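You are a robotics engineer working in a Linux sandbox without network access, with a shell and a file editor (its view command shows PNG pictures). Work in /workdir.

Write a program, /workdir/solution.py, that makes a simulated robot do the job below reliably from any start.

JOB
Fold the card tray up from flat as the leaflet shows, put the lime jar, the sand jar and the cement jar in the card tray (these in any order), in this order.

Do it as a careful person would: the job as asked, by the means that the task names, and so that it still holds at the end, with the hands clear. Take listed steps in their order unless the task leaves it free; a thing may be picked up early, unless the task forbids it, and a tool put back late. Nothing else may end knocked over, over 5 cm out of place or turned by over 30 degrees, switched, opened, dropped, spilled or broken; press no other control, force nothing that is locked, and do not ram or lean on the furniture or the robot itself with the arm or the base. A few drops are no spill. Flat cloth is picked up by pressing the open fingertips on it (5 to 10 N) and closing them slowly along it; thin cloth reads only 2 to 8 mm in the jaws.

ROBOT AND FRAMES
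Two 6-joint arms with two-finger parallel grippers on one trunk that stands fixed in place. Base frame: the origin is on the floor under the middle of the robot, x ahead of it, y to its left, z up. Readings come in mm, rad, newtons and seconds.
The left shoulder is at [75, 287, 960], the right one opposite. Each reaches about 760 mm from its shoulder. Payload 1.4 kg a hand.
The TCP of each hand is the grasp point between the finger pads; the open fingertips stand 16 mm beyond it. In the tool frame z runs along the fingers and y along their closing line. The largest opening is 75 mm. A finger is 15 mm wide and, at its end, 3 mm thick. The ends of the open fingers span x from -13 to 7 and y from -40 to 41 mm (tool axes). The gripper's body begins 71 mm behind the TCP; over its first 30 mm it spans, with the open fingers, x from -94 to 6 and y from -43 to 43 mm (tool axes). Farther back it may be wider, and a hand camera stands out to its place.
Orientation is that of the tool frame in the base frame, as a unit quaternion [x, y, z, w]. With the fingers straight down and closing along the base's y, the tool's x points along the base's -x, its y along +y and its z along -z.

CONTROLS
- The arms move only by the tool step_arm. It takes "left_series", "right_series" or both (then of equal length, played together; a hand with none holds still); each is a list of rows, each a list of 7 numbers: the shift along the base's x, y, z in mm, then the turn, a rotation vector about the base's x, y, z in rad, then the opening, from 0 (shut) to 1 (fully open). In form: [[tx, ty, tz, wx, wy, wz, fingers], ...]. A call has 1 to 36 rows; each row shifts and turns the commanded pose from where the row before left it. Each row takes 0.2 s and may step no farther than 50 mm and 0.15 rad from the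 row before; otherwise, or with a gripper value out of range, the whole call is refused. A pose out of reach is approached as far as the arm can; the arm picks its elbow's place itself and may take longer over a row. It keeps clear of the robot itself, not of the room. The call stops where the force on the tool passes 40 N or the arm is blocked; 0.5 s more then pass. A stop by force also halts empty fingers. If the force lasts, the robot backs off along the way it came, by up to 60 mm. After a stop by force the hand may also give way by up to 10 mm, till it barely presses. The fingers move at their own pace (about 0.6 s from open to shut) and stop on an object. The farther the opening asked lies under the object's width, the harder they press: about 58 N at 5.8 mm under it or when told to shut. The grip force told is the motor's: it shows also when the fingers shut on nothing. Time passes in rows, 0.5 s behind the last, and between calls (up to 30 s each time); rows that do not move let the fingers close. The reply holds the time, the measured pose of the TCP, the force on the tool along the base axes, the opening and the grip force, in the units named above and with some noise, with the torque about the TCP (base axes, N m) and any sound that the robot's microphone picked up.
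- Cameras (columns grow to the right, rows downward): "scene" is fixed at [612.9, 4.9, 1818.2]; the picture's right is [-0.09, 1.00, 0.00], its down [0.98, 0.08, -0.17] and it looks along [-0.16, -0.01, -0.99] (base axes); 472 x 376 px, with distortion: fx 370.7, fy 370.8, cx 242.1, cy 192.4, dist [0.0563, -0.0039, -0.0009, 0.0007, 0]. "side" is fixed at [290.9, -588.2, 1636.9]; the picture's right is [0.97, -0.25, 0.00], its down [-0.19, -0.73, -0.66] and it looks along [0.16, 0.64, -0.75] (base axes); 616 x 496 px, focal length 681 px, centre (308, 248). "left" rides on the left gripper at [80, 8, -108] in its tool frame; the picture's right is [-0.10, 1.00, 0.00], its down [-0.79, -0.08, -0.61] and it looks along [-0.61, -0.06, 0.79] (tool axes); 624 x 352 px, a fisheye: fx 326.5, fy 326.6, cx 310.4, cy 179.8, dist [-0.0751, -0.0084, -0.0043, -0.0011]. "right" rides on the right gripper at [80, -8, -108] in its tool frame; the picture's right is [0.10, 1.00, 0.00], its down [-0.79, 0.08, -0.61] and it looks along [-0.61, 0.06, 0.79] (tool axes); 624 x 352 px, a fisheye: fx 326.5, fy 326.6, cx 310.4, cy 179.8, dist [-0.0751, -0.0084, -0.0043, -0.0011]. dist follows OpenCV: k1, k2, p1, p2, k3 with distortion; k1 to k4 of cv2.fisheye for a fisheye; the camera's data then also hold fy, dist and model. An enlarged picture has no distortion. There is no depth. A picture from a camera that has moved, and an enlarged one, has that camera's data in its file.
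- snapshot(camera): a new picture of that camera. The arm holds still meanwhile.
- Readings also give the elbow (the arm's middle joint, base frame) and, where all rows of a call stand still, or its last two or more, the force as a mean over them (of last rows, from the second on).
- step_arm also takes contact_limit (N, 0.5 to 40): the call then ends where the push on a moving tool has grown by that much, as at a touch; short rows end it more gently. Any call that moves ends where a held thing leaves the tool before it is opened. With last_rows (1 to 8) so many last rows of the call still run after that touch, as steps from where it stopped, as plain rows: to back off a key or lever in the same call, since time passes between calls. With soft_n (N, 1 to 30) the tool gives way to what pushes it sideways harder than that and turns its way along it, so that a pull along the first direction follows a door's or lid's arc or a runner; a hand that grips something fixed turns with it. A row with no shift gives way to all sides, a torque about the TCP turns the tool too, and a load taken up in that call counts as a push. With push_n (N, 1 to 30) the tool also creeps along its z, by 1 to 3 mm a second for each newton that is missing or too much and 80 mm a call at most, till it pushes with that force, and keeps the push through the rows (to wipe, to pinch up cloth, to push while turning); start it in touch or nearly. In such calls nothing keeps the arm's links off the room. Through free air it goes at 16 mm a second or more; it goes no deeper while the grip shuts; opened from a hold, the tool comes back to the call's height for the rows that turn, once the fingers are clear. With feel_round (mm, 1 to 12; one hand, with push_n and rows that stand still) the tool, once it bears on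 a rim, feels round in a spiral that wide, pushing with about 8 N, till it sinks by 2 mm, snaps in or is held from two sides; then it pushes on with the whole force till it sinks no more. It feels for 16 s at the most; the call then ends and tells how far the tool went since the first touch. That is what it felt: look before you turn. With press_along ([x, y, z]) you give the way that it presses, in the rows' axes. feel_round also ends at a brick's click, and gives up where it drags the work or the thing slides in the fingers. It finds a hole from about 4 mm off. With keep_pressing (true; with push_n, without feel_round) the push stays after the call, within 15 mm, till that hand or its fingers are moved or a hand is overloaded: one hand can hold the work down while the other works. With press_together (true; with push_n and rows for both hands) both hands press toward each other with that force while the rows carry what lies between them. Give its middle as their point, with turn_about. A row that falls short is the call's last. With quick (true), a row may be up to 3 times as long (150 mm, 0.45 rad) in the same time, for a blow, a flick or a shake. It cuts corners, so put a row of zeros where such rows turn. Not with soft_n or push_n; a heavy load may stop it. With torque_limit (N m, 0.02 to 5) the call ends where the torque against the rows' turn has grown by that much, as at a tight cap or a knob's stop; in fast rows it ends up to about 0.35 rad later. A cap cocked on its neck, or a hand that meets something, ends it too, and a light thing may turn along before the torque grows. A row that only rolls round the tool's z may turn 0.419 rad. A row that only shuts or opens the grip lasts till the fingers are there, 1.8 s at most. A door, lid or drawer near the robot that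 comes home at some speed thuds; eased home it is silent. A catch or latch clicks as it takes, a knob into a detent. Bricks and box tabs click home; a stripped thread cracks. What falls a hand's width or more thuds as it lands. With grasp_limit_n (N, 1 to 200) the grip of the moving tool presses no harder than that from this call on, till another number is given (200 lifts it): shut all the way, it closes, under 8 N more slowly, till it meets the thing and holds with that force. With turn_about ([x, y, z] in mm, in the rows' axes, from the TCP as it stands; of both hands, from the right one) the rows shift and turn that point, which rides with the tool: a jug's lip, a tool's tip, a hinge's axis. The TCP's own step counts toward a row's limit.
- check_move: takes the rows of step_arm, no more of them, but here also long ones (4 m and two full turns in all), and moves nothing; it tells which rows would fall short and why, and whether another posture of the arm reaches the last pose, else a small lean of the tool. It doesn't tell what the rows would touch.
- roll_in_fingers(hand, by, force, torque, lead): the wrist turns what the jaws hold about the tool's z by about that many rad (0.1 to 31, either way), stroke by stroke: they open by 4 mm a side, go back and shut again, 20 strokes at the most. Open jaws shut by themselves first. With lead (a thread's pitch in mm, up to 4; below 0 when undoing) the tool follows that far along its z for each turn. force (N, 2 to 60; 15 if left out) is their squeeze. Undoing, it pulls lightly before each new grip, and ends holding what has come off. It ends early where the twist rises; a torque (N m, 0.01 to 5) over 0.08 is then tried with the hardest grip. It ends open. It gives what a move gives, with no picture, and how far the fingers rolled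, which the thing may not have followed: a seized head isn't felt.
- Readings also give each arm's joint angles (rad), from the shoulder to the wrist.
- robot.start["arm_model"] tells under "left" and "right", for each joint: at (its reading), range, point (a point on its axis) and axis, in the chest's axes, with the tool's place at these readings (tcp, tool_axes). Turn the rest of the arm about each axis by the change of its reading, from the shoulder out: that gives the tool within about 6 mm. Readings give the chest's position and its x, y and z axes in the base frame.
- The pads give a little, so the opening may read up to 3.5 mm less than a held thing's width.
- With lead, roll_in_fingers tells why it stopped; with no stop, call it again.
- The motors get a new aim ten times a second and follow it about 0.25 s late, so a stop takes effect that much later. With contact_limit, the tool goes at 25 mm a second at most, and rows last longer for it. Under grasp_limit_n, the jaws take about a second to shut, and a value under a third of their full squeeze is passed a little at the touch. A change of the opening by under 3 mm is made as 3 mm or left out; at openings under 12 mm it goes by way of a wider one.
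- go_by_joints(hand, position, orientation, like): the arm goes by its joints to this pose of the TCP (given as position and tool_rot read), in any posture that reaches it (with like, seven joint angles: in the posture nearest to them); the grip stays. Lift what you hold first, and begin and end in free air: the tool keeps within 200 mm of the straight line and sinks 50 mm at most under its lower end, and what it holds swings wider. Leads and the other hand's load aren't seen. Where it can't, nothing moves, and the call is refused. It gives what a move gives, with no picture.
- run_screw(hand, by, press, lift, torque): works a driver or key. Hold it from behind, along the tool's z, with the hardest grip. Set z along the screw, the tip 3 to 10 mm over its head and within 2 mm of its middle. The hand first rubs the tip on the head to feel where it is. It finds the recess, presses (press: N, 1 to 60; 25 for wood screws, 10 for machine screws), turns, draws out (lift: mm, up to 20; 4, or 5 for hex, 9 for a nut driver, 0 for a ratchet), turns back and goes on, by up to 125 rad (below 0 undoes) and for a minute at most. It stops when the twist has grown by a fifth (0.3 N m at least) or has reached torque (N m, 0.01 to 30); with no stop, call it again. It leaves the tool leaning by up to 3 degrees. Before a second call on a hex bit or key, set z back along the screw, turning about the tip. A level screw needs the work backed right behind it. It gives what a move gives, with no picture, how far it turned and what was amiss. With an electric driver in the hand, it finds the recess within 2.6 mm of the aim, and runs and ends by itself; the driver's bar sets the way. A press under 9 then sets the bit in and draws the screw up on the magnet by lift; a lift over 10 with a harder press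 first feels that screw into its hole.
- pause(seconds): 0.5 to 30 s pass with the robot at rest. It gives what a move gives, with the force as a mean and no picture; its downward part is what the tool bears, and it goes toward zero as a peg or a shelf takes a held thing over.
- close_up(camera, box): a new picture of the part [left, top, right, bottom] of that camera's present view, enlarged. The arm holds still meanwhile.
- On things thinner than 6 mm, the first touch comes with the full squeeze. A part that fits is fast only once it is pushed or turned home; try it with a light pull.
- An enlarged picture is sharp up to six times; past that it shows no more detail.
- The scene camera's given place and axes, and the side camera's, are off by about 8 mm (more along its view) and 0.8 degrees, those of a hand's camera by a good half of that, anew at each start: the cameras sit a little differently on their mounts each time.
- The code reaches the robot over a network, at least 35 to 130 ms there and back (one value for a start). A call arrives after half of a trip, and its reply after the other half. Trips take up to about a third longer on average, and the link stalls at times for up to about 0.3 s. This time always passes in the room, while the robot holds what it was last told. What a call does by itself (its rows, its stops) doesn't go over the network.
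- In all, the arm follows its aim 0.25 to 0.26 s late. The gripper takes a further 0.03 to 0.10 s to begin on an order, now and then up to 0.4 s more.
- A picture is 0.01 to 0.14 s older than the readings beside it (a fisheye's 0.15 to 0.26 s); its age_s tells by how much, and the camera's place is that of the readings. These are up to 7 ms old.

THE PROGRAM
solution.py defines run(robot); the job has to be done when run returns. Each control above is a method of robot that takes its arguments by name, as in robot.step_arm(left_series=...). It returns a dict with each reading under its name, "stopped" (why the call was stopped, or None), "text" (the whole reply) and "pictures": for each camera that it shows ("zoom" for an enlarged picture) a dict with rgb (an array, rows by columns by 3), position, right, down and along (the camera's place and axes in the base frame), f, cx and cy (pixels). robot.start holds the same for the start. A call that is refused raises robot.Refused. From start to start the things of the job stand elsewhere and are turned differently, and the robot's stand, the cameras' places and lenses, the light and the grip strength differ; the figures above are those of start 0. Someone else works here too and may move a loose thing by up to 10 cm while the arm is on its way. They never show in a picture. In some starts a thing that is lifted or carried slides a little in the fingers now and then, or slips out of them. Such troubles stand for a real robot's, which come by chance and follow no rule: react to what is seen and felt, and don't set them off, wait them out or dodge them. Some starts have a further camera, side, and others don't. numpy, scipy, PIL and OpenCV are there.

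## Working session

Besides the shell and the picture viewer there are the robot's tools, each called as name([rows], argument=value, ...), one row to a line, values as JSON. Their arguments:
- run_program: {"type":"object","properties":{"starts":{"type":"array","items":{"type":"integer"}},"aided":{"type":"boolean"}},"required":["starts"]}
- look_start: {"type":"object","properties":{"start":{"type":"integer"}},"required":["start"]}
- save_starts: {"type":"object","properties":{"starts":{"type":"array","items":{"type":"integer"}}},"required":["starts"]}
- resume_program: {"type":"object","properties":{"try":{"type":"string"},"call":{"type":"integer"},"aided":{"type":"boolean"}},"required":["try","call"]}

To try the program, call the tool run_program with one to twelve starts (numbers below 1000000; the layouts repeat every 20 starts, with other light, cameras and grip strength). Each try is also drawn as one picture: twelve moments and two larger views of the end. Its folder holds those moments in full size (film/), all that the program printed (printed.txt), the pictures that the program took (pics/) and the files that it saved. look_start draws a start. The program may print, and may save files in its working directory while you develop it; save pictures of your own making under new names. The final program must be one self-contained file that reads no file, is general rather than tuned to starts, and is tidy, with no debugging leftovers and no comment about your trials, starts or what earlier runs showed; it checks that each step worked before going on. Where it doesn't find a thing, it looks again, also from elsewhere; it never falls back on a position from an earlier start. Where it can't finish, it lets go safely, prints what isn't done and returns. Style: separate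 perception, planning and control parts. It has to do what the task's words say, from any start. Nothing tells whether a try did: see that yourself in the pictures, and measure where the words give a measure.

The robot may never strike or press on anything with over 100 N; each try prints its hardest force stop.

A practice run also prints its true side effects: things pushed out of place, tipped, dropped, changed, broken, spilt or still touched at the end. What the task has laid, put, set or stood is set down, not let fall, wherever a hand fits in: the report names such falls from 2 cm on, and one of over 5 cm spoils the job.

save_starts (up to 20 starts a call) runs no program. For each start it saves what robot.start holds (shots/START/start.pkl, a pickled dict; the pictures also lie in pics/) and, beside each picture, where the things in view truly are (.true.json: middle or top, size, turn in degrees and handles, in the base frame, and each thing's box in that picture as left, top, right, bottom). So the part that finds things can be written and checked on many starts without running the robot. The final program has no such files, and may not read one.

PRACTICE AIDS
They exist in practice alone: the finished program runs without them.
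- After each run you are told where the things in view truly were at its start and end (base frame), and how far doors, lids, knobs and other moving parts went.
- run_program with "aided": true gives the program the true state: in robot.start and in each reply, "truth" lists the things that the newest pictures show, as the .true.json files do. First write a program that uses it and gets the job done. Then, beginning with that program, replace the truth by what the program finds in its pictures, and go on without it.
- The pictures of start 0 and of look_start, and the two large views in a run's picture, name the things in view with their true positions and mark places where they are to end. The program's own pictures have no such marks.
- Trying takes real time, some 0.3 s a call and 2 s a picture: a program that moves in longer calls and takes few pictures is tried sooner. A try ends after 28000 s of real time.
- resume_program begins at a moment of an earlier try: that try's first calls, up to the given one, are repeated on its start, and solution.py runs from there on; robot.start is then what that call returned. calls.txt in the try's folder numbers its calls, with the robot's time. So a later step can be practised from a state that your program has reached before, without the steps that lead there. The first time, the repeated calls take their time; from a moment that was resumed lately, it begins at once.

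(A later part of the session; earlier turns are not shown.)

run_program(starts=[400,401,402,403,404,405,406,407,408,409])

```text
start 400: the program ran to its end; ended at 763 s after 465 calls; force stops 0; side effects: none; picture: runs/101_start400/film.png
truly, at the start (base frame, mm): card tray middle [418.0, 129.0, 741.0], turned -87.0 degrees; lime jar middle [477.0, -167.0, 777.0], turned -102.0 degrees; card tray inside top [422.0, 129.0, 743.0], turned -87.0 degrees; sand jar middle [557.0, -183.0, 777.0], turned -102.0 degrees; cement jar middle [637.0, -199.0, 777.0], turned -102.0 degrees; card tray front wall middle [322.0, 124.0, 741.0], turned to 0.0 degrees (shut 90.0, open 0.0); card tray left front ear middle [317.0, 258.0, 741.0], turned to 0.0 degrees (shut 90.0, open 0.0); card tray right front ear middle [331.0, -11.0, 741.0], turned to 0.0 degrees (shut 90.0, open 0.0); card tray left outer wall middle [411.0, 266.0, 741.0], turned to 0.0 degrees (shut 90.0, open 0.0); card tray right outer wall middle [425.0, -9.0, 741.0], turned to 0.0 degrees (shut 90.0, open 0.0); card tray left wall top middle [409.0, 298.0, 741.0], turned to 0.0 degrees (shut 90.0, open 0.0); card tray back wall middle [514.0, 133.0, 741.0], turned to 0.0 degrees (shut 90.0, open 0.0); card tray right inner wall middle [428.0, -73.0, 741.0], turned to 0.0 degrees (shut 90.0, open 0.0); card tray right wall top middle [427.0, -41.0, 741.0], turned to 0.0 degrees (shut 90.0, open 0.0); card tray left inner wall middle [408.0, 330.0, 741.0], turned to 0.0 degrees (shut 90.0, open 0.0); card tray left back ear middle [505.0, 268.0, 741.0], turned to 0.0 degrees (shut 90.0, open 0.0)
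truly, at the end (base frame, mm): card tray middle [384.0, 61.0, 741.0], turned -91.0 degrees; lime jar middle [376.0, 109.0, 776.0], turned -57.0 degrees; sand jar middle [399.0, 56.0, 776.0], turned -12.0 degrees; cement jar middle [374.0, 9.0, 776.0], turned -57.0 degrees; card tray left wall top middle [386.0, 166.0, 800.0], turned to 81.9 degrees (shut 90.0, open 0.0); card tray left front ear middle [350.0, 167.0, 769.0], turned to 89.6 degrees (shut 90.0, open 0.0); card tray left outer wall middle [386.0, 170.0, 771.0], turned to 89.6 degrees (shut 90.0, open 0.0); card tray left inner wall middle [386.0, 162.0, 772.0], turned to 97.3 degrees (shut 90.0, open 0.0); card tray left back ear middle [423.0, 165.0, 770.0], turned to 89.6 degrees (shut 90.0, open 0.0); card tray right wall top middle [382.0, -44.0, 800.0], turned to 82.0 degrees (shut 90.0, open 0.0); card tray right front ear middle [346.0, -43.0, 769.0], turned to 89.6 degrees (shut 90.0, open 0.0)
truly, parts that move: card tray front wall turns from 90 (shut) to 0 (open) degrees: 0 at the start, 0 to 131.9 on the way, 90.3 at the end; card tray left front ear turns from 90 (shut) to 0 (open) degrees: 0 at the start, -0.1 to 154.1 on the way, 89.6 at the end; card tray right front ear turns from 90 (shut) to 0 (open) degrees: 0 at the start, -0.1 to 141.5 on the way, 89.6 at the end; card tray left outer wall turns from 90 (shut) to 0 (open) degrees: 0 at the start, -0.3 to 90.5 on the way, 89.6 at the end; card tray right outer wall turns from 90 (shut) to 0 (open) degrees: 0 at the start, 0 to 90.8 on the way, 89.6 at the end; card tray left wall top turns from 90 (shut) to 0 (open) degrees: 0 at the start, -0.1 to 99.4 on the way, 81.9 at the end; card tray back wall turns from 90 (shut) to 0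 (open) degrees: 0 at the start, -0.1 to 152.3 on the way, 89.3 at the end; card tray right inner wall turns from 90 (shut) to 0 (open) degrees: 0 at the start, 0 to 102.7 on the way, 97.2 at the end
The tray is folded and holds the three jars.

start 401: the program ran to its end; ended at 752 s after 463 calls; force stops 2, the hardest at 40 N; side effects: none; picture: runs/101_start401/film.png
truly, at the start (base frame, mm): card tray middle [355.0, 174.0, 741.0], turned -85.0 degrees; lime jar middle [428.0, -204.0, 777.0], turned -68.0 degrees; card tray inside top [359.0, 174.0, 743.0], turned -85.0 degrees; sand jar middle [504.0, -174.0, 777.0], turned -68.0 degrees; cement jar middle [580.0, -143.0, 777.0], turned -68.0 degrees; card tray front wall middle [260.0, 165.0, 741.0], turned to 0.0 degrees (shut 90.0, open 0.0); card tray right front ear middle [274.0, 31.0, 741.0], turned to 0.0 degrees (shut 90.0, open 0.0); card tray right outer wall middle [368.0, 37.0, 741.0], turned to 0.0 degrees (shut 90.0, open 0.0); card tray right wall top middle [371.0, 5.0, 741.0], turned to 0.0 degrees (shut 90.0, open 0.0); card tray back wall middle [450.0, 183.0, 741.0], turned to 0.0 degrees (shut 90.0, open 0.0); card tray right inner wall middle [374.0, -27.0, 741.0], turned to 0.0 degrees (shut 90.0, open 0.0); card tray right back ear middle [461.0, 48.0, 741.0], turned to 0.0 degrees (shut 90.0, open 0.0); card tray left front ear middle [248.0, 299.0, 741.0], turned to 0.0 degrees (shut 90.0, open 0.0); card tray left outer wall middle [342.0, 311.0, 741.0], turned to 0.0 degrees (shut 90.0, open 0.0); card tray left wall top middle [339.0, 343.0, 741.0], turned to 0.0 degrees (shut 90.0, open 0.0); card tray left back ear middle [436.0, 317.0, 741.0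], turned to 0.0 degrees (shut 90.0, open 0.0)
truly, at the end (base frame, mm): card tray middle [389.0, 59.0, 741.0], turned -90.0 degrees; lime jar middle [406.0, 59.0, 776.0], turned -23.0 degrees; card tray inside top [393.0, 59.0, 743.0], turned -90.0 degrees; sand jar middle [385.0, 107.0, 776.0], turned -24.0 degrees; cement jar middle [384.0, 7.0, 776.0], turned 21.0 degrees; card tray left wall top middle [390.0, 164.0, 800.0], turned to 83.2 degrees (shut 90.0, open 0.0); card tray left front ear middle [353.0, 164.0, 769.0], turned to 89.6 degrees (shut 90.0, open 0.0); card tray left outer wall middle [390.0, 167.0, 771.0], turned to 89.5 degrees (shut 90.0, open 0.0); card tray left inner wall middle [390.0, 160.0, 772.0], turned to 96.0 degrees (shut 90.0, open 0.0); card tray left back ear middle [427.0, 164.0, 770.0], turned to 89.6 degrees (shut 90.0, open 0.0); jar tray middle [504.0, -174.0, 745.0], turned -68.0 degrees; card tray right wall top middle [388.0, -46.0, 800.0], turned to 82.4 degrees (shut 90.0, open 0.0); card tray right front ear middle [351.0, -46.0, 769.0], turned to 89.6 degrees (shut 90.0, open 0.0); card tray right outer wall middle [388.0, -50.0, 771.0], turned to 89.6 degrees (shut 90.0, open 0.0)
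truly, parts that move: card tray front wall turns from 90 (shut) to 0 (open) degrees: 0 at the start, 0 to 129.3 on the way, 90 at the end; card tray right front ear turns from 90 (shut) to 0 (open) degrees: 0 at the start, 0 to 144.2 on the way, 89.6 at the end; card tray right outer wall turns from 90 (shut) to 0 (open) degrees: 0 at the start, 0 to 90.9 on the way, 89.6 at the end; card tray right wall top turns from 90 (shut) to 0 (open) degrees: 0 at the start, 0 to 82.9 on the way, 82.4 at the end; card tray back wall turns from 90 (shut) to 0 (open) degrees: 0 at the start, 0 to 154 on the way, 89.3 at the end; card tray right inner wall turns from 90 (shut) to 0 (open) degrees: 0 at the start, -0.1 to 105.9 on the way, 96.8 at the end; card tray right back ear turns from 90 (shut) to 0 (open) degrees: 0 at the start, -47.9 to 143.7 on the way, 89.6 at the end; card tray left front ear turns from 90 (shut) to 0 (open) degrees: 0 at the start, 0 to 158.4 on the way, 89.6 at the end
raising a wall: stopped in row 3 (left hand): the force on the tool passed its limit at 40 N (the readings are from after the stop); the commanded pose is now the measured one
The tray is folded and holds the three jars.

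start 402: the program ran to its end; ended at 909 s after 559 calls; force stops 0; side effects: none; picture: runs/101_start402/film.png
truly, at the start (base frame, mm): card tray middle [315.0, 130.0, 741.0], turned -90.0 degrees; lime jar middle [488.0, -186.0, 777.0], turned 93.0 degrees; card tray inside top [319.0, 130.0, 743.0], turned -90.0 degrees; sand jar middle [406.0, -189.0, 777.0], turned 93.0 degrees; cement jar middle [324.0, -193.0, 777.0], turned 93.0 degrees; card tray back wall middle [411.0, 130.0, 741.0], turned to 0.0 degrees (shut 90.0, open 0.0); card tray front wall middle [219.0, 130.0, 741.0], turned to 0.0 degrees (shut 90.0, open 0.0); card tray right outer wall middle [315.0, -8.0, 741.0], turned to 0.0 degrees (shut 90.0, open 0.0); card tray right back ear middle [409.0, -5.0, 741.0], turned to 0.0 degrees (shut 90.0, open 0.0); card tray right wall top middle [315.0, -40.0, 741.0], turned to 0.0 degrees (shut 90.0, open 0.0); card tray right front ear middle [221.0, -5.0, 741.0], turned to 0.0 degrees (shut 90.0, open 0.0); card tray right inner wall middle [315.0, -72.0, 741.0], turned to 0.0 degrees (shut 90.0, open 0.0); card tray left outer wall middle [315.0, 268.0, 741.0], turned to 0.0 degrees (shut 90.0, open 0.0); jar tray middle [406.0, -189.0, 745.0], turned 93.0 degrees; card tray left back ear middle [409.0, 265.0, 741.0], turned to 0.0 degrees (shut 90.0, open 0.0); card tray left front ear middle [221.0, 265.0, 741.0], turned to 0.0 degrees (shut 90.0, open 0.0)
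truly, at the end (base frame, mm): card tray middle [391.0, 63.0, 741.0], turned -90.0 degrees; lime jar middle [420.0, 53.0, 776.0], turned 138.0 degrees; card tray inside top [395.0, 63.0, 743.0], turned -90.0 degrees; sand jar middle [385.0, 103.0, 776.0], turned 137.0 degrees; cement jar middle [386.0, 13.0, 776.0], turned 139.0 degrees; jar tray middle [406.0, -189.0, 745.0], turned 93.0 degrees; card tray left wall top middle [391.0, 168.0, 800.0], turned to 81.4 degrees (shut 90.0, open 0.0); card tray left front ear middle [354.0, 168.0, 769.0], turned to 89.6 degrees (shut 90.0, open 0.0); card tray left outer wall middle [391.0, 172.0, 771.0], turned to 89.6 degrees (shut 90.0, open 0.0); card tray left inner wall middle [391.0, 164.0, 772.0], turned to 97.8 degrees (shut 90.0, open 0.0); card tray left back ear middle [428.0, 168.0, 770.0], turned to 89.6 degrees (shut 90.0, open 0.0); card tray right wall top middle [392.0, -42.0, 800.0], turned to 80.2 degrees (shut 90.0, open 0.0); card tray right front ear middle [355.0, -42.0, 769.0], turned to 89.6 degrees (shut 90.0, open 0.0)
truly, parts that move: card tray back wall turns from 90 (shut) to 0 (open) degrees: 0 at the start, 0 to 153.8 on the way, 89.3 at the end; card tray front wall turns from 90 (shut) to 0 (open) degrees: 0 at the start, 0 to 131 on the way, 90 at the end; card tray right outer wall turns from 90 (shut) to 0 (open) degrees: 0 at the start, 0 to 91.1 on the way, 89.6 at the end; card tray right back ear turns from 90 (shut) to 0 (open) degrees: 0 at the start, -47.5 to 144.1 on the way, 89.6 at the end; card tray right wall top turns from 90 (shut) to 0 (open) degrees: 0 at the start, 0 to 80.2 on the way, 80.2 at the end; card tray right front ear turns from 90 (shut) to 0 (open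) degrees: 0 at the start, 0 to 146.2 on the way, 89.6 at the end; card tray right inner wall turns from 90 (shut) to 0 (open) degrees: 0 at the start, 0 to 100.2 on the way, 99 at the end; card tray left outer wall turns from 90 (shut) to 0 (open) degrees: 0 at the start, 0 to 90.4 on the way, 89.6 at the end
moving the lime jar: no grasp reaches this jar
moving the lime jar: no grasp reaches this jar
moving the lime jar: no grasp reaches this jar
moving the lime jar: no grasp reaches this jar
moving the lime jar: no grasp reaches this jar
moving the lime jar: no grasp reaches this jar
put the jars in the tray: not all the jars stand in the tray
moving the lime jar: no grasp reaches this jar
moving the lime jar: no grasp reaches this jar
moving the lime jar: no grasp reaches this jar
moving the lime jar: no grasp reaches this jar
moving the lime jar: no grasp reaches this jar
moving the lime jar: no grasp reaches this jar
The tray is folded and holds the three jars.

start 403: the program ran to its end; ended at 744 s after 449 calls; force stops 0; side effects: none; picture: runs/101_start403/film.png
truly, at the start (base frame, mm): card tray middle [415.0, 230.0, 741.0], turned -90.0 degrees; lime jar middle [515.0, -83.0, 777.0], turned 91.0 degrees; card tray inside top [419.0, 230.0, 743.0], turned -90.0 degrees; sand jar middle [433.0, -84.0, 777.0], turned 91.0 degrees; cement jar middle [351.0, -85.0, 777.0], turned 91.0 degrees; card tray front wall middle [319.0, 230.0, 741.0], turned to 0.0 degrees (shut 90.0, open 0.0); card tray left front ear middle [321.0, 365.0, 741.0], turned to 0.0 degrees (shut 90.0, open 0.0); card tray right front ear middle [321.0, 95.0, 741.0], turned to 0.0 degrees (shut 90.0, open 0.0); card tray left outer wall middle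 [415.0, 368.0, 741.0], turned to 0.0 degrees (shut 90.0, open 0.0); card tray right outer wall middle [415.0, 92.0, 741.0], turned to 0.0 degrees (shut 90.0, open 0.0); card tray left wall top middle [415.0, 400.0, 741.0], turned to 0.0 degrees (shut 90.0, open 0.0); card tray back wall middle [511.0, 230.0, 741.0], turned to 0.0 degrees (shut 90.0, open 0.0); card tray right wall top middle [415.0, 60.0, 741.0], turned to 0.0 degrees (shut 90.0, open 0.0); card tray left inner wall middle [415.0, 432.0, 741.0], turned to 0.0 degrees (shut 90.0, open 0.0); card tray left back ear middle [509.0, 365.0, 741.0], turned to 0.0 degrees (shut 90.0, open 0.0); card tray right inner wall middle [415.0, 28.0, 741.0], turned to 0.0 degrees (shut 90.0, open 0.0)
truly, at the end (base frame, mm): card tray middle [387.0, 114.0, 741.0], turned -90.0 degrees; lime jar middle [380.0, 59.0, 776.0], turned 135.0 degrees; card tray inside top [391.0, 114.0, 743.0], turned -90.0 degrees; sand jar middle [402.0, 114.0, 776.0], turned 136.0 degrees; cement jar middle [379.0, 161.0, 776.0], turned 136.0 degrees; card tray left wall top middle [386.0, 219.0, 800.0], turned to 85.1 degrees (shut 90.0, open 0.0); card tray left front ear middle [350.0, 219.0, 769.0], turned to 89.6 degrees (shut 90.0, open 0.0); card tray left outer wall middle [386.0, 222.0, 771.0], turned to 89.5 degrees (shut 90.0, open 0.0); card tray left inner wall middle [386.0, 215.0, 772.0], turned to 94.2 degrees (shut 90.0, open 0.0); card tray left back ear middle [423.0, 219.0, 770.0], turned to 89.6 degrees (shut 90.0, open 0.0); card tray front wall middle [321.0, 113.0, 771.0], turned to 90.7 degrees (shut 90.0, open 0.0)
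truly, parts that move: card tray front wall turns from 90 (shut) to 0 (open) degrees: 0 at the start, 0 to 127.5 on the way, 90.7 at the end; card tray left front ear turns from 90 (shut) to 0 (open) degrees: 0 at the start, 0 to 152.8 on the way, 89.6 at the end; card tray right front ear turns from 90 (shut) to 0 (open) degrees: 0 at the start, 0 to 144.4 on the way, 89.6 at the end; card tray left outer wall turns from 90 (shut) to 0 (open) degrees: 0 at the start, 0 to 90.4 on the way, 89.5 at the end; card tray right outer wall turns from 90 (shut) to 0 (open) degrees: 0 at the start, 0 to 91.2 on the way, 89.5 at the end; card tray left wall top turns from 90 (shut) to 0 (open) degrees: 0 at the start, -0.1 to 97.7 on the way, 85.1 at the end; card tray back wall turns from 90 (shut) to 0 (open) degrees: 0 at the start, 0 to 153.5 on the way, 89.4 at the end; card tray right wall top turns from 90 (shut) to 0 (open) degrees: 0 at the start, 0 to 99.5 on the way, 88 at the end
The tray is folded and holds the three jars.

start 404: the program ran to its end; ended at 799 s after 470 calls; force stops 1, the hardest at 40 N; side effects: none; picture: runs/101_start404/film.png
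truly, at the start (base frame, mm): card tray middle [315.0, 130.0, 741.0], turned -90.0 degrees; lime jar middle [463.0, -250.0, 777.0], turned 79.0 degrees; card tray inside top [319.0, 130.0, 743.0], turned -90.0 degrees; sand jar middle [383.0, -234.0, 777.0], turned 79.0 degrees; cement jar middle [302.0, -219.0, 777.0], turned 79.0 degrees; card tray back wall middle [411.0, 130.0, 741.0], turned to 0.0 degrees (shut 90.0, open 0.0); card tray front wall middle [219.0, 130.0, 741.0], turned to 0.0 degrees (shut 90.0, open 0.0); card tray right outer wall middle [315.0, -8.0, 741.0], turned to 0.0 degrees (shut 90.0, open 0.0); jar tray middle [383.0, -234.0, 745.0], turned 79.0 degrees; card tray right back ear middle [409.0, -5.0, 741.0], turned to 0.0 degrees (shut 90.0, open 0.0); card tray right front ear middle [221.0, -5.0, 741.0], turned to 0.0 degrees (shut 90.0, open 0.0); card tray right wall top middle [315.0, -40.0, 741.0], turned to 0.0 degrees (shut 90.0, open 0.0); card tray left outer wall middle [315.0, 268.0, 741.0], turned to 0.0 degrees (shut 90.0, open 0.0); card tray left back ear middle [409.0, 265.0, 741.0], turned to 0.0 degrees (shut 90.0, open 0.0); card tray left front ear middle [221.0, 265.0, 741.0], turned to 0.0 degrees (shut 90.0, open 0.0); card tray right inner wall middle [315.0, -72.0, 741.0], turned to 0.0 degrees (shut 90.0, open 0.0)
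truly, at the end (base frame, mm): card tray middle [387.0, 62.0, 741.0], turned -91.0 degrees; lime jar middle [376.0, 14.0, 776.0], turned 124.0 degrees; card tray inside top [391.0, 62.0, 743.0], turned -91.0 degrees; sand jar middle [399.0, 65.0, 776.0], turned 124.0 degrees; cement jar middle [381.0, 117.0, 776.0], turned 124.0 degrees; jar tray middle [383.0, -234.0, 745.0], turned 79.0 degrees; card tray left wall top middle [389.0, 167.0, 800.0], turned to 81.5 degrees (shut 90.0, open 0.0); card tray left front ear middle [353.0, 168.0, 769.0], turned to 89.6 degrees (shut 90.0, open 0.0); card tray left outer wall middle [389.0, 170.0, 771.0], turned to 89.6 degrees (shut 90.0, open 0.0); card tray left inner wall middle [389.0, 163.0, 772.0], turned to 97.7 degrees (shut 90.0, open 0.0); card tray left back ear middle [426.0, 166.0, 770.0], turned to 89.6 degrees (shut 90.0, open 0.0); card tray right wall top middle [384.0, -44.0, 800.0], turned to 83.7 degrees (shut 90.0, open 0.0); card tray right front ear middle [348.0, -43.0, 769.0], turned to 89.6 degrees (shut 90.0, open 0.0); card tray right outer wall middle [384.0, -47.0, 771.0], turned to 89.5 degrees (shut 90.0, open 0.0)
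truly, parts that move: card tray back wall turns from 90 (shut) to 0 (open) degrees: 0 at the start, 0 to 153.2 on the way, 89.4 at the end; card tray front wall turns from 90 (shut) to 0 (open) degrees: 0 at the start, 0 to 133.7 on the way, 90.2 at the end; card tray right outer wall turns from 90 (shut) to 0 (open) degrees: 0 at the start, 0 to 91 on the way, 89.5 at the end; card tray right back ear turns from 90 (shut) to 0 (open) degrees: 0 at the start, -45.2 to 143.7 on the way, 89.6 at the end; card tray right front ear turns from 90 (shut) to 0 (open) degrees: 0 at the start, -0.1 to 145.7 on the way, 89.6 at the end; card tray right wall top turns from 90 (shut) to 0 (open) degrees: 0 at the start, 0 to 97.6 on the way, 83.7 at the end; card tray left outer wall turns from 90 (shut) to 0 (open) degrees: 0 at the start, 0 to 90.4 on the way, 89.6 at the end; card tray left back ear turns from 90 (shut) to 0 (open) degrees: 0 at the start, -45.2 to 158.7 on the way, 89.6 at the end
raising a wall: stopped in row 4 (left hand): the force on the tool passed its limit at 40 N (the readings are from after the stop); the commanded pose is now the measured one
The tray is folded and holds the three jars.

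start 405: the program ran to its end; ended at 745 s after 452 calls; force stops 0; side effects: none; picture: runs/101_start405/film.png
truly, at the start (base frame, mm): card tray middle [365.0, 230.0, 741.0], turned -90.0 degrees; lime jar middle [537.0, -97.0, 777.0], turned 82.0 degrees; card tray inside top [369.0, 230.0, 743.0], turned -90.0 degrees; sand jar middle [456.0, -86.0, 777.0], turned 82.0 degrees; cement jar middle [375.0, -74.0, 777.0], turned 82.0 degrees; card tray front wall middle [269.0, 230.0, 741.0], turned to 0.0 degrees (shut 90.0, open 0.0); card tray right front ear middle [271.0, 95.0, 741.0], turned to 0.0 degrees (shut 90.0, open 0.0); card tray right outer wall middle [365.0, 93.0, 741.0], turned to 0.0 degrees (shut 90.0, open 0.0); card tray right wall top middle [365.0, 60.0, 741.0], turned to 0.0 degrees (shut 90.0, open 0.0); card tray right inner wall middle [365.0, 28.0, 741.0], turned to 0.0 degrees (shut 90.0, open 0.0); card tray back wall middle [461.0, 230.0, 741.0], turned to 0.0 degrees (shut 90.0, open 0.0); card tray right back ear middle [459.0, 96.0, 741.0], turned to 0.0 degrees (shut 90.0, open 0.0); card tray left front ear middle [271.0, 365.0, 741.0], turned to 0.0 degrees (shut 90.0, open 0.0); card tray left outer wall middle [365.0, 368.0, 741.0], turned to 0.0 degrees (shut 90.0, open 0.0); card tray left wall top middle [365.0, 400.0, 741.0], turned to 0.0 degrees (shut 90.0, open 0.0); card tray left back ear middle [459.0, 365.0, 741.0], turned to 0.0 degrees (shut 90.0, open 0.0)
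truly, at the end (base frame, mm): card tray middle [393.0, 123.0, 741.0], turned -90.0 degrees; lime jar middle [391.0, 73.0, 776.0], turned 128.0 degrees; card tray inside top [397.0, 123.0, 743.0], turned -90.0 degrees; sand jar middle [410.0, 123.0, 776.0], turned 127.0 degrees; cement jar middle [391.0, 174.0, 776.0], turned 128.0 degrees; card tray left wall top middle [393.0, 228.0, 800.0], turned to 81.6 degrees (shut 90.0, open 0.0); card tray left front ear middle [356.0, 228.0, 769.0], turned to 89.6 degrees (shut 90.0, open 0.0); card tray left outer wall middle [393.0, 231.0, 771.0], turned to 89.6 degrees (shut 90.0, open 0.0); card tray left inner wall middle [393.0, 224.0, 772.0], turned to 97.6 degrees (shut 90.0, open 0.0); card tray left back ear middle [430.0, 228.0, 770.0], turned to 89.6 degrees (shut 90.0, open 0.0); card tray front wall middle [327.0, 122.0, 771.0], turned to 90.4 degrees (shut 90.0, open 0.0)
truly, parts that move: card tray front wall turns from 90 (shut) to 0 (open) degrees: 0 at the start, 0 to 134.7 on the way, 90.4 at the end; card tray right front ear turns from 90 (shut) to 0 (open) degrees: 0 at the start, -0.6 to 145.2 on the way, 89.6 at the end; card tray right outer wall turns from 90 (shut) to 0 (open) degrees: 0 at the start, 0 to 91.2 on the way, 89.6 at the end; card tray right wall top turns from 90 (shut) to 0 (open) degrees: 0 at the start, 0 to 85 on the way, 81 at the end; card tray right inner wall turns from 90 (shut) to 0 (open) degrees: 0 at the start, 0 to 106.6 on the way, 98.2 at the end; card tray back wall turns from 90 (shut) to 0 (open) degrees: 0 at the start, 0 to 150.8 on the way, 89.4 at the end; card tray right back ear turns from 90 (shut) to 0 (open) degrees: 0 at the start, -36.1 to 143.2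 on the way, 89.6 at the end; card tray left front ear turns from 90 (shut) to 0 (open) degrees: 0 at the start, -0.6 to 152.3 on the way, 89.6 at the end
The tray is folded and holds the three jars.

start 406: the program ran to its end; ended at 782 s after 457 calls; force stops 1, the hardest at 40 N; side effects: none; picture: runs/101_start406/film.png
truly, at the start (base frame, mm): card tray middle [395.0, 126.0, 741.0], turned -88.0 degrees; lime jar middle [486.0, -180.0, 777.0], turned -92.0 degrees; card tray inside top [399.0, 126.0, 743.0], turned -88.0 degrees; sand jar middle [568.0, -183.0, 777.0], turned -92.0 degrees; cement jar middle [650.0, -186.0, 777.0], turned -92.0 degrees; card tray front wall middle [300.0, 123.0, 741.0], turned to 0.0 degrees (shut 90.0, open 0.0); card tray right inner wall middle [401.0, -76.0, 741.0], turned to 0.0 degrees (shut 90.0, open 0.0); card tray right front ear middle [305.0, -12.0, 741.0], turned to 0.0 degrees (shut 90.0, open 0.0); card tray left front ear middle [298.0, 258.0, 741.0], turned to 0.0 degrees (shut 90.0, open 0.0); card tray right wall top middle [400.0, -44.0, 741.0], turned to 0.0 degrees (shut 90.0, open 0.0); card tray right outer wall middle [399.0, -12.0, 741.0], turned to 0.0 degrees (shut 90.0, open 0.0); card tray left outer wall middle [392.0, 263.0, 741.0], turned to 0.0 degrees (shut 90.0, open 0.0); card tray back wall middle [491.0, 128.0, 741.0], turned to 0.0 degrees (shut 90.0, open 0.0); card tray left wall top middle [391.0, 295.0, 741.0], turned to 0.0 degrees (shut 90.0, open 0.0); jar tray middle [568.0, -183.0, 745.0], turned -92.0 degrees; card tray right back ear middle [493.0, -7.0, 741.0], turned to 0.0 degrees (shut 90.0, open 0.0)
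truly, at the end (base frame, mm): card tray middle [387.0, 58.0, 741.0], turned -91.0 degrees; lime jar middle [382.0, 108.0, 776.0], turned -47.0 degrees; card tray inside top [391.0, 58.0, 743.0], turned -91.0 degrees; sand jar middle [403.0, 58.0, 776.0], turned -47.0 degrees; cement jar middle [383.0, 11.0, 776.0], turned -3.0 degrees; card tray left wall top middle [388.0, 163.0, 800.0], turned to 81.5 degrees (shut 90.0, open 0.0); card tray left front ear middle [352.0, 163.0, 769.0], turned to 89.6 degrees (shut 90.0, open 0.0); card tray left outer wall middle [388.0, 167.0, 771.0], turned to 89.6 degrees (shut 90.0, open 0.0); card tray left inner wall middle [388.0, 159.0, 772.0], turned to 97.8 degrees (shut 90.0, open 0.0); card tray left back ear middle [425.0, 163.0, 770.0], turned to 89.6 degrees (shut 90.0, open 0.0); card tray right wall top middle [386.0, -47.0, 800.0], turned to 84.9 degrees (shut 90.0, open 0.0); card tray right front ear middle [350.0, -47.0, 769.0], turned to 89.6 degrees (shut 90.0, open 0.0)
truly, parts that move: card tray front wall turns from 90 (shut) to 0 (open) degrees: 0 at the start, 0 to 127.8 on the way, 90.5 at the end; card tray right inner wall turns from 90 (shut) to 0 (open) degrees: 0 at the start, -0.1 to 95.2 on the way, 94.4 at the end; card tray right front ear turns from 90 (shut) to 0 (open) degrees: 0 at the start, 0 to 145.1 on the way, 89.6 at the end; card tray left front ear turns from 90 (shut) to 0 (open) degrees: 0 at the start, 0 to 155.4 on the way, 89.6 at the end; card tray right wall top turns from 90 (shut) to 0 (open) degrees: 0 at the start, -0.1 to 98.6 on the way, 84.9 at the end; card tray right outer wall turns from 90 (shut) to 0 (open) degrees: 0 at the start, 0 to 90.8 on the way, 89.5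 at the end; card tray left outer wall turns from 90 (shut) to 0 (open) degrees: 0 at the start, -0.1 to 90.4 on the way, 89.6 at the end; card tray back wall turns from 90 (shut) to 0 (open) degrees: 0 at the start, 0 to 153.1 on the way, 89.4 at the end
raising a wall: stopped in row 3 (left hand): the force on the tool passed its limit at 40 N (the readings are from after the stop); the commanded pose is now the measured one
The tray is folded and holds the three jars.

start 407: the program ran to its end; ended at 728 s after 445 calls; force stops 0; side effects: none; picture: runs/101_start407/film.png
truly, at the start (base frame, mm): card tray middle [303.0, 123.0, 741.0], turned -94.0 degrees; lime jar middle [248.0, -192.0, 777.0], turned -91.0 degrees; card tray inside top [307.0, 123.0, 743.0], turned -94.0 degrees; sand jar middle [330.0, -194.0, 777.0], turned -91.0 degrees; cement jar middle [412.0, -196.0, 777.0], turned -91.0 degrees; jar tray middle [330.0, -194.0, 745.0], turned -91.0 degrees; card tray right inner wall middle [290.0, -78.0, 741.0], turned to 0.0 degrees (shut 90.0, open 0.0); card tray front wall middle [208.0, 129.0, 741.0], turned to 0.0 degrees (shut 90.0, open 0.0); card tray right wall top middle [292.0, -46.0, 741.0], turned to 0.0 degrees (shut 90.0, open 0.0); card tray right outer wall middle [294.0, -14.0, 741.0], turned to 0.0 degrees (shut 90.0, open 0.0); card tray right front ear middle [201.0, -5.0, 741.0], turned to 0.0 degrees (shut 90.0, open 0.0); card tray right back ear middle [389.0, -17.0, 741.0], turned to 0.0 degrees (shut 90.0, open 0.0); card tray back wall middle [399.0, 117.0, 741.0], turned to 0.0 degrees (shut 90.0, open 0.0); card tray left outer wall middle [312.0, 261.0, 741.0], turned to 0.0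 degrees (shut 90.0, open 0.0); card tray left front ear middle [218.0, 264.0, 741.0], turned to 0.0 degrees (shut 90.0, open 0.0); card tray left wall top middle [314.0, 293.0, 741.0], turned to 0.0 degrees (shut 90.0, open 0.0)
truly, at the end (base frame, mm): card tray middle [388.0, 59.0, 741.0], turned -90.0 degrees; lime jar middle [379.0, 7.0, 776.0], turned -90.0 degrees; sand jar middle [402.0, 57.0, 776.0], turned -46.0 degrees; cement jar middle [381.0, 107.0, 776.0], turned -46.0 degrees; jar tray middle [330.0, -194.0, 745.0], turned -91.0 degrees; card tray left wall top middle [387.0, 164.0, 800.0], turned to 83.9 degrees (shut 90.0, open 0.0); card tray left front ear middle [351.0, 164.0, 769.0], turned to 89.6 degrees (shut 90.0, open 0.0); card tray left outer wall middle [387.0, 167.0, 771.0], turned to 89.5 degrees (shut 90.0, open 0.0); card tray left inner wall middle [387.0, 160.0, 772.0], turned to 95.4 degrees (shut 90.0, open 0.0); card tray left back ear middle [424.0, 164.0, 770.0], turned to 89.6 degrees (shut 90.0, open 0.0); card tray right wall top middle [388.0, -46.0, 800.0], turned to 81.3 degrees (shut 90.0, open 0.0); card tray right outer wall middle [388.0, -50.0, 771.0], turned to 89.6 degrees (shut 90.0, open 0.0)
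truly, parts that move: card tray right inner wall turns from 90 (shut) to 0 (open) degrees: 0 at the start, 0 to 98.9 on the way, 97.9 at the end; card tray front wall turns from 90 (shut) to 0 (open) degrees: 0 at the start, 0 to 129.8 on the way, 90.4 at the end; card tray right wall top turns from 90 (shut) to 0 (open) degrees: 0 at the start, 0 to 97.2 on the way, 81.3 at the end; card tray right outer wall turns from 90 (shut) to 0 (open) degrees: 0 at the start, 0 to 91.1 on the way, 89.6 at the end; card tray right front ear turns from 90 (shut) to 0 (open) degrees: 0 at the start, 0 to 149.8 on the way, 89.6 at the end; card tray right back ear turns from 90 (shut) to 0 (open) degrees: 0 at the start, -47.3 to 143.8 on the way, 89.6 at the end; card tray back wall turns from 90 (shut) to 0 (open) degrees: 0 at the start, 0 to 153.8 on the way, 89.4 at the end; card tray left outer wall turns from 90 (shut) to 0 (open) degrees: 0 at the start, 0 to 90.5 on the way, 89.5 at the end
The tray is folded and holds the three jars.

start 408: the program ran to its end; ended at 776 s after 454 calls; force stops 2, the hardest at 40 N; side effects: none; picture: runs/101_start408/film.png
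truly, at the start (base frame, mm): card tray middle [365.0, 180.0, 741.0], turned -90.0 degrees; lime jar middle [323.0, -140.0, 777.0], turned -90.0 degrees; card tray inside top [369.0, 180.0, 743.0], turned -90.0 degrees; sand jar middle [405.0, -140.0, 777.0], turned -90.0 degrees; cement jar middle [487.0, -140.0, 777.0], turned -90.0 degrees; card tray front wall middle [269.0, 180.0, 741.0], turned to 0.0 degrees (shut 90.0, open 0.0); card tray back wall middle [461.0, 180.0, 741.0], turned to 0.0 degrees (shut 90.0, open 0.0); card tray left outer wall middle [365.0, 318.0, 741.0], turned to 0.0 degrees (shut 90.0, open 0.0); card tray right outer wall middle [365.0, 42.0, 741.0], turned to 0.0 degrees (shut 90.0, open 0.0); card tray left front ear middle [271.0, 315.0, 741.0], turned to 0.0 degrees (shut 90.0, open 0.0); card tray right front ear middle [271.0, 45.0, 741.0], turned to 0.0 degrees (shut 90.0, open 0.0); card tray left wall top middle [365.0, 350.0, 741.0], turned to 0.0 degrees (shut 90.0, open 0.0); card tray left back ear middle [459.0, 315.0, 741.0], turned to 0.0 degrees (shut 90.0, open 0.0); jar tray middle [405.0, -140.0, 745.0], turned -90.0 degrees; card tray right back ear middle [459.0, 45.0, 741.0], turned to 0.0 degrees (shut 90.0, open 0.0); card tray right wall top middle [365.0, 10.0, 741.0], turned to 0.0 degrees (shut 90.0, open 0.0)
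truly, at the end (base frame, mm): card tray middle [393.0, 61.0, 741.0], turned -91.0 degrees; lime jar middle [409.0, 55.0, 776.0], turned -45.0 degrees; card tray inside top [397.0, 61.0, 743.0], turned -91.0 degrees; sand jar middle [387.0, 106.0, 776.0], turned -45.0 degrees; cement jar middle [387.0, 8.0, 776.0], turned -45.0 degrees; card tray left wall top middle [394.0, 166.0, 800.0], turned to 80.1 degrees (shut 90.0, open 0.0); card tray left front ear middle [357.0, 167.0, 769.0], turned to 89.6 degrees (shut 90.0, open 0.0); jar tray middle [405.0, -140.0, 745.0], turned -90.0 degrees; card tray left outer wall middle [394.0, 170.0, 771.0], turned to 89.6 degrees (shut 90.0, open 0.0); card tray left inner wall middle [394.0, 163.0, 772.0], turned to 99.1 degrees (shut 90.0, open 0.0); card tray left back ear middle [431.0, 166.0, 770.0], turned to 89.6 degrees (shut 90.0, open 0.0); card tray right wall top middle [392.0, -44.0, 800.0], turned to 84.3 degrees (shut 90.0, open 0.0); card tray right front ear middle [355.0, -44.0, 769.0], turned to 89.6 degrees (shut 90.0, open 0.0); card tray right outer wall middle [392.0, -47.0, 771.0], turned to 89.5 degrees (shut 90.0, open 0.0)
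truly, parts that move: card tray front wall turns from 90 (shut) to 0 (open) degrees: 0 at the start, 0 to 133.6 on the way, 90.3 at the end; card tray back wall turns from 90 (shut) to 0 (open) degrees: 0 at the start, 0 to 154.4 on the way, 89.4 at the end; card tray left outer wall turns from 90 (shut) to 0 (open) degrees: 0 at the start, 0 to 90.4 on the way, 89.6 at the end; card tray right outer wall turns from 90 (shut) to 0 (open) degrees: 0 at the start, 0 to 90.8 on the way, 89.5 at the end; card tray left front ear turns from 90 (shut) to 0 (open) degrees: 0 at the start, -0.1 to 157.5 on the way, 89.6 at the end; card tray right front ear turns from 90 (shut) to 0 (open) degrees: 0 at the start, -0.1 to 145.4 on the way, 89.6 at the end; card tray left wall top turns from 90 (shut) to 0 (open) degrees: 0 at the start, -0.1 to 82.2 on the way, 80.1 at the end; card tray left back ear turns from 90 (shut) to 0 (open) degrees: 0 at the start, -49 to 160.7 on the way, 89.6 at the end
The tray is folded and holds the three jars.

start 409: the program ran to its end; ended at 813 s after 476 calls; force stops 0; side effects: none; picture: runs/101_start409/film.png
truly, at the start (base frame, mm): card tray middle [365.0, 230.0, 741.0], turned -90.0 degrees; lime jar middle [278.0, -105.0, 777.0], turned -88.0 degrees; card tray inside top [369.0, 230.0, 743.0], turned -90.0 degrees; sand jar middle [360.0, -103.0, 777.0], turned -88.0 degrees; cement jar middle [442.0, -100.0, 777.0], turned -88.0 degrees; jar tray middle [360.0, -103.0, 745.0], turned -88.0 degrees; card tray front wall middle [269.0, 230.0, 741.0], turned to 0.0 degrees (shut 90.0, open 0.0); card tray right outer wall middle [365.0, 93.0, 741.0], turned to 0.0 degrees (shut 90.0, open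 0.0); card tray back wall middle [461.0, 230.0, 741.0], turned to 0.0 degrees (shut 90.0, open 0.0); card tray right front ear middle [271.0, 95.0, 741.0], turned to 0.0 degrees (shut 90.0, open 0.0); card tray right inner wall middle [365.0, 28.0, 741.0], turned to 0.0 degrees (shut 90.0, open 0.0); card tray right wall top middle [365.0, 60.0, 741.0], turned to 0.0 degrees (shut 90.0, open 0.0); card tray right back ear middle [459.0, 96.0, 741.0], turned to 0.0 degrees (shut 90.0, open 0.0); card tray left outer wall middle [365.0, 368.0, 741.0], turned to 0.0 degrees (shut 90.0, open 0.0); card tray left front ear middle [271.0, 365.0, 741.0], turned to 0.0 degrees (shut 90.0, open 0.0); card tray left back ear middle [459.0, 365.0, 741.0], turned to 0.0 degrees (shut 90.0, open 0.0)
truly, at the end (base frame, mm): card tray middle [392.0, 102.0, 741.0], turned -89.0 degrees; lime jar middle [423.0, 101.0, 776.0], turned -88.0 degrees; card tray inside top [396.0, 102.0, 743.0], turned -89.0 degrees; sand jar middle [389.0, 144.0, 776.0], turned -42.0 degrees; cement jar middle [388.0, 48.0, 776.0], turned -43.0 degrees; card tray left wall top middle [391.0, 207.0, 800.0], turned to 81.8 degrees (shut 90.0, open 0.0); card tray left front ear middle [354.0, 207.0, 769.0], turned to 89.6 degrees (shut 90.0, open 0.0); card tray left outer wall middle [391.0, 211.0, 771.0], turned to 89.6 degrees (shut 90.0, open 0.0); card tray left inner wall middle [391.0, 204.0, 772.0], turned to 97.4 degrees (shut 90.0, open 0.0); card tray left back ear middle [428.0, 208.0, 770.0], turned to 89.6 degrees (shut 90.0, open 0.0); jar tray middle [360.0, -103.0, 745.0], turned -88.0 degrees; card tray leaflet middle [669.0, 381.0, 873.0], turned -90.0 degrees; card tray front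 wall middle [326.0, 101.0, 771.0], turned to 90.2 degrees (shut 90.0, open 0.0)
truly, parts that move: card tray front wall turns from 90 (shut) to 0 (open) degrees: 0 at the start, 0 to 136.5 on the way, 90.2 at the end; card tray right outer wall turns from 90 (shut) to 0 (open) degrees: 0 at the start, 0 to 91.4 on the way, 89.6 at the end; card tray back wall turns from 90 (shut) to 0 (open) degrees: 0 at the start, 0 to 149.7 on the way, 89.2 at the end; card tray right front ear turns from 90 (shut) to 0 (open) degrees: 0 at the start, -2.6 to 147.4 on the way, 89.6 at the end; card tray right inner wall turns from 90 (shut) to 0 (open) degrees: 0 at the start, -0.1 to 101 on the way, 97.3 at the end; card tray right wall top turns from 90 (shut) to 0 (open) degrees: 0 at the start, -0.1 to 82.1 on the way, 81.9 at the end; card tray right back ear turns from 90 (shut) to 0 (open) degrees: 0 at the start, -31.5 to 149.1 on the way, 89.6 at the end; card tray left outer wall turns from 90 (shut) to 0 (open) degrees: 0 at the start, -0.1 to 90.4 on the way, 89.6 at the end
The tray is folded and holds the three jars.
```

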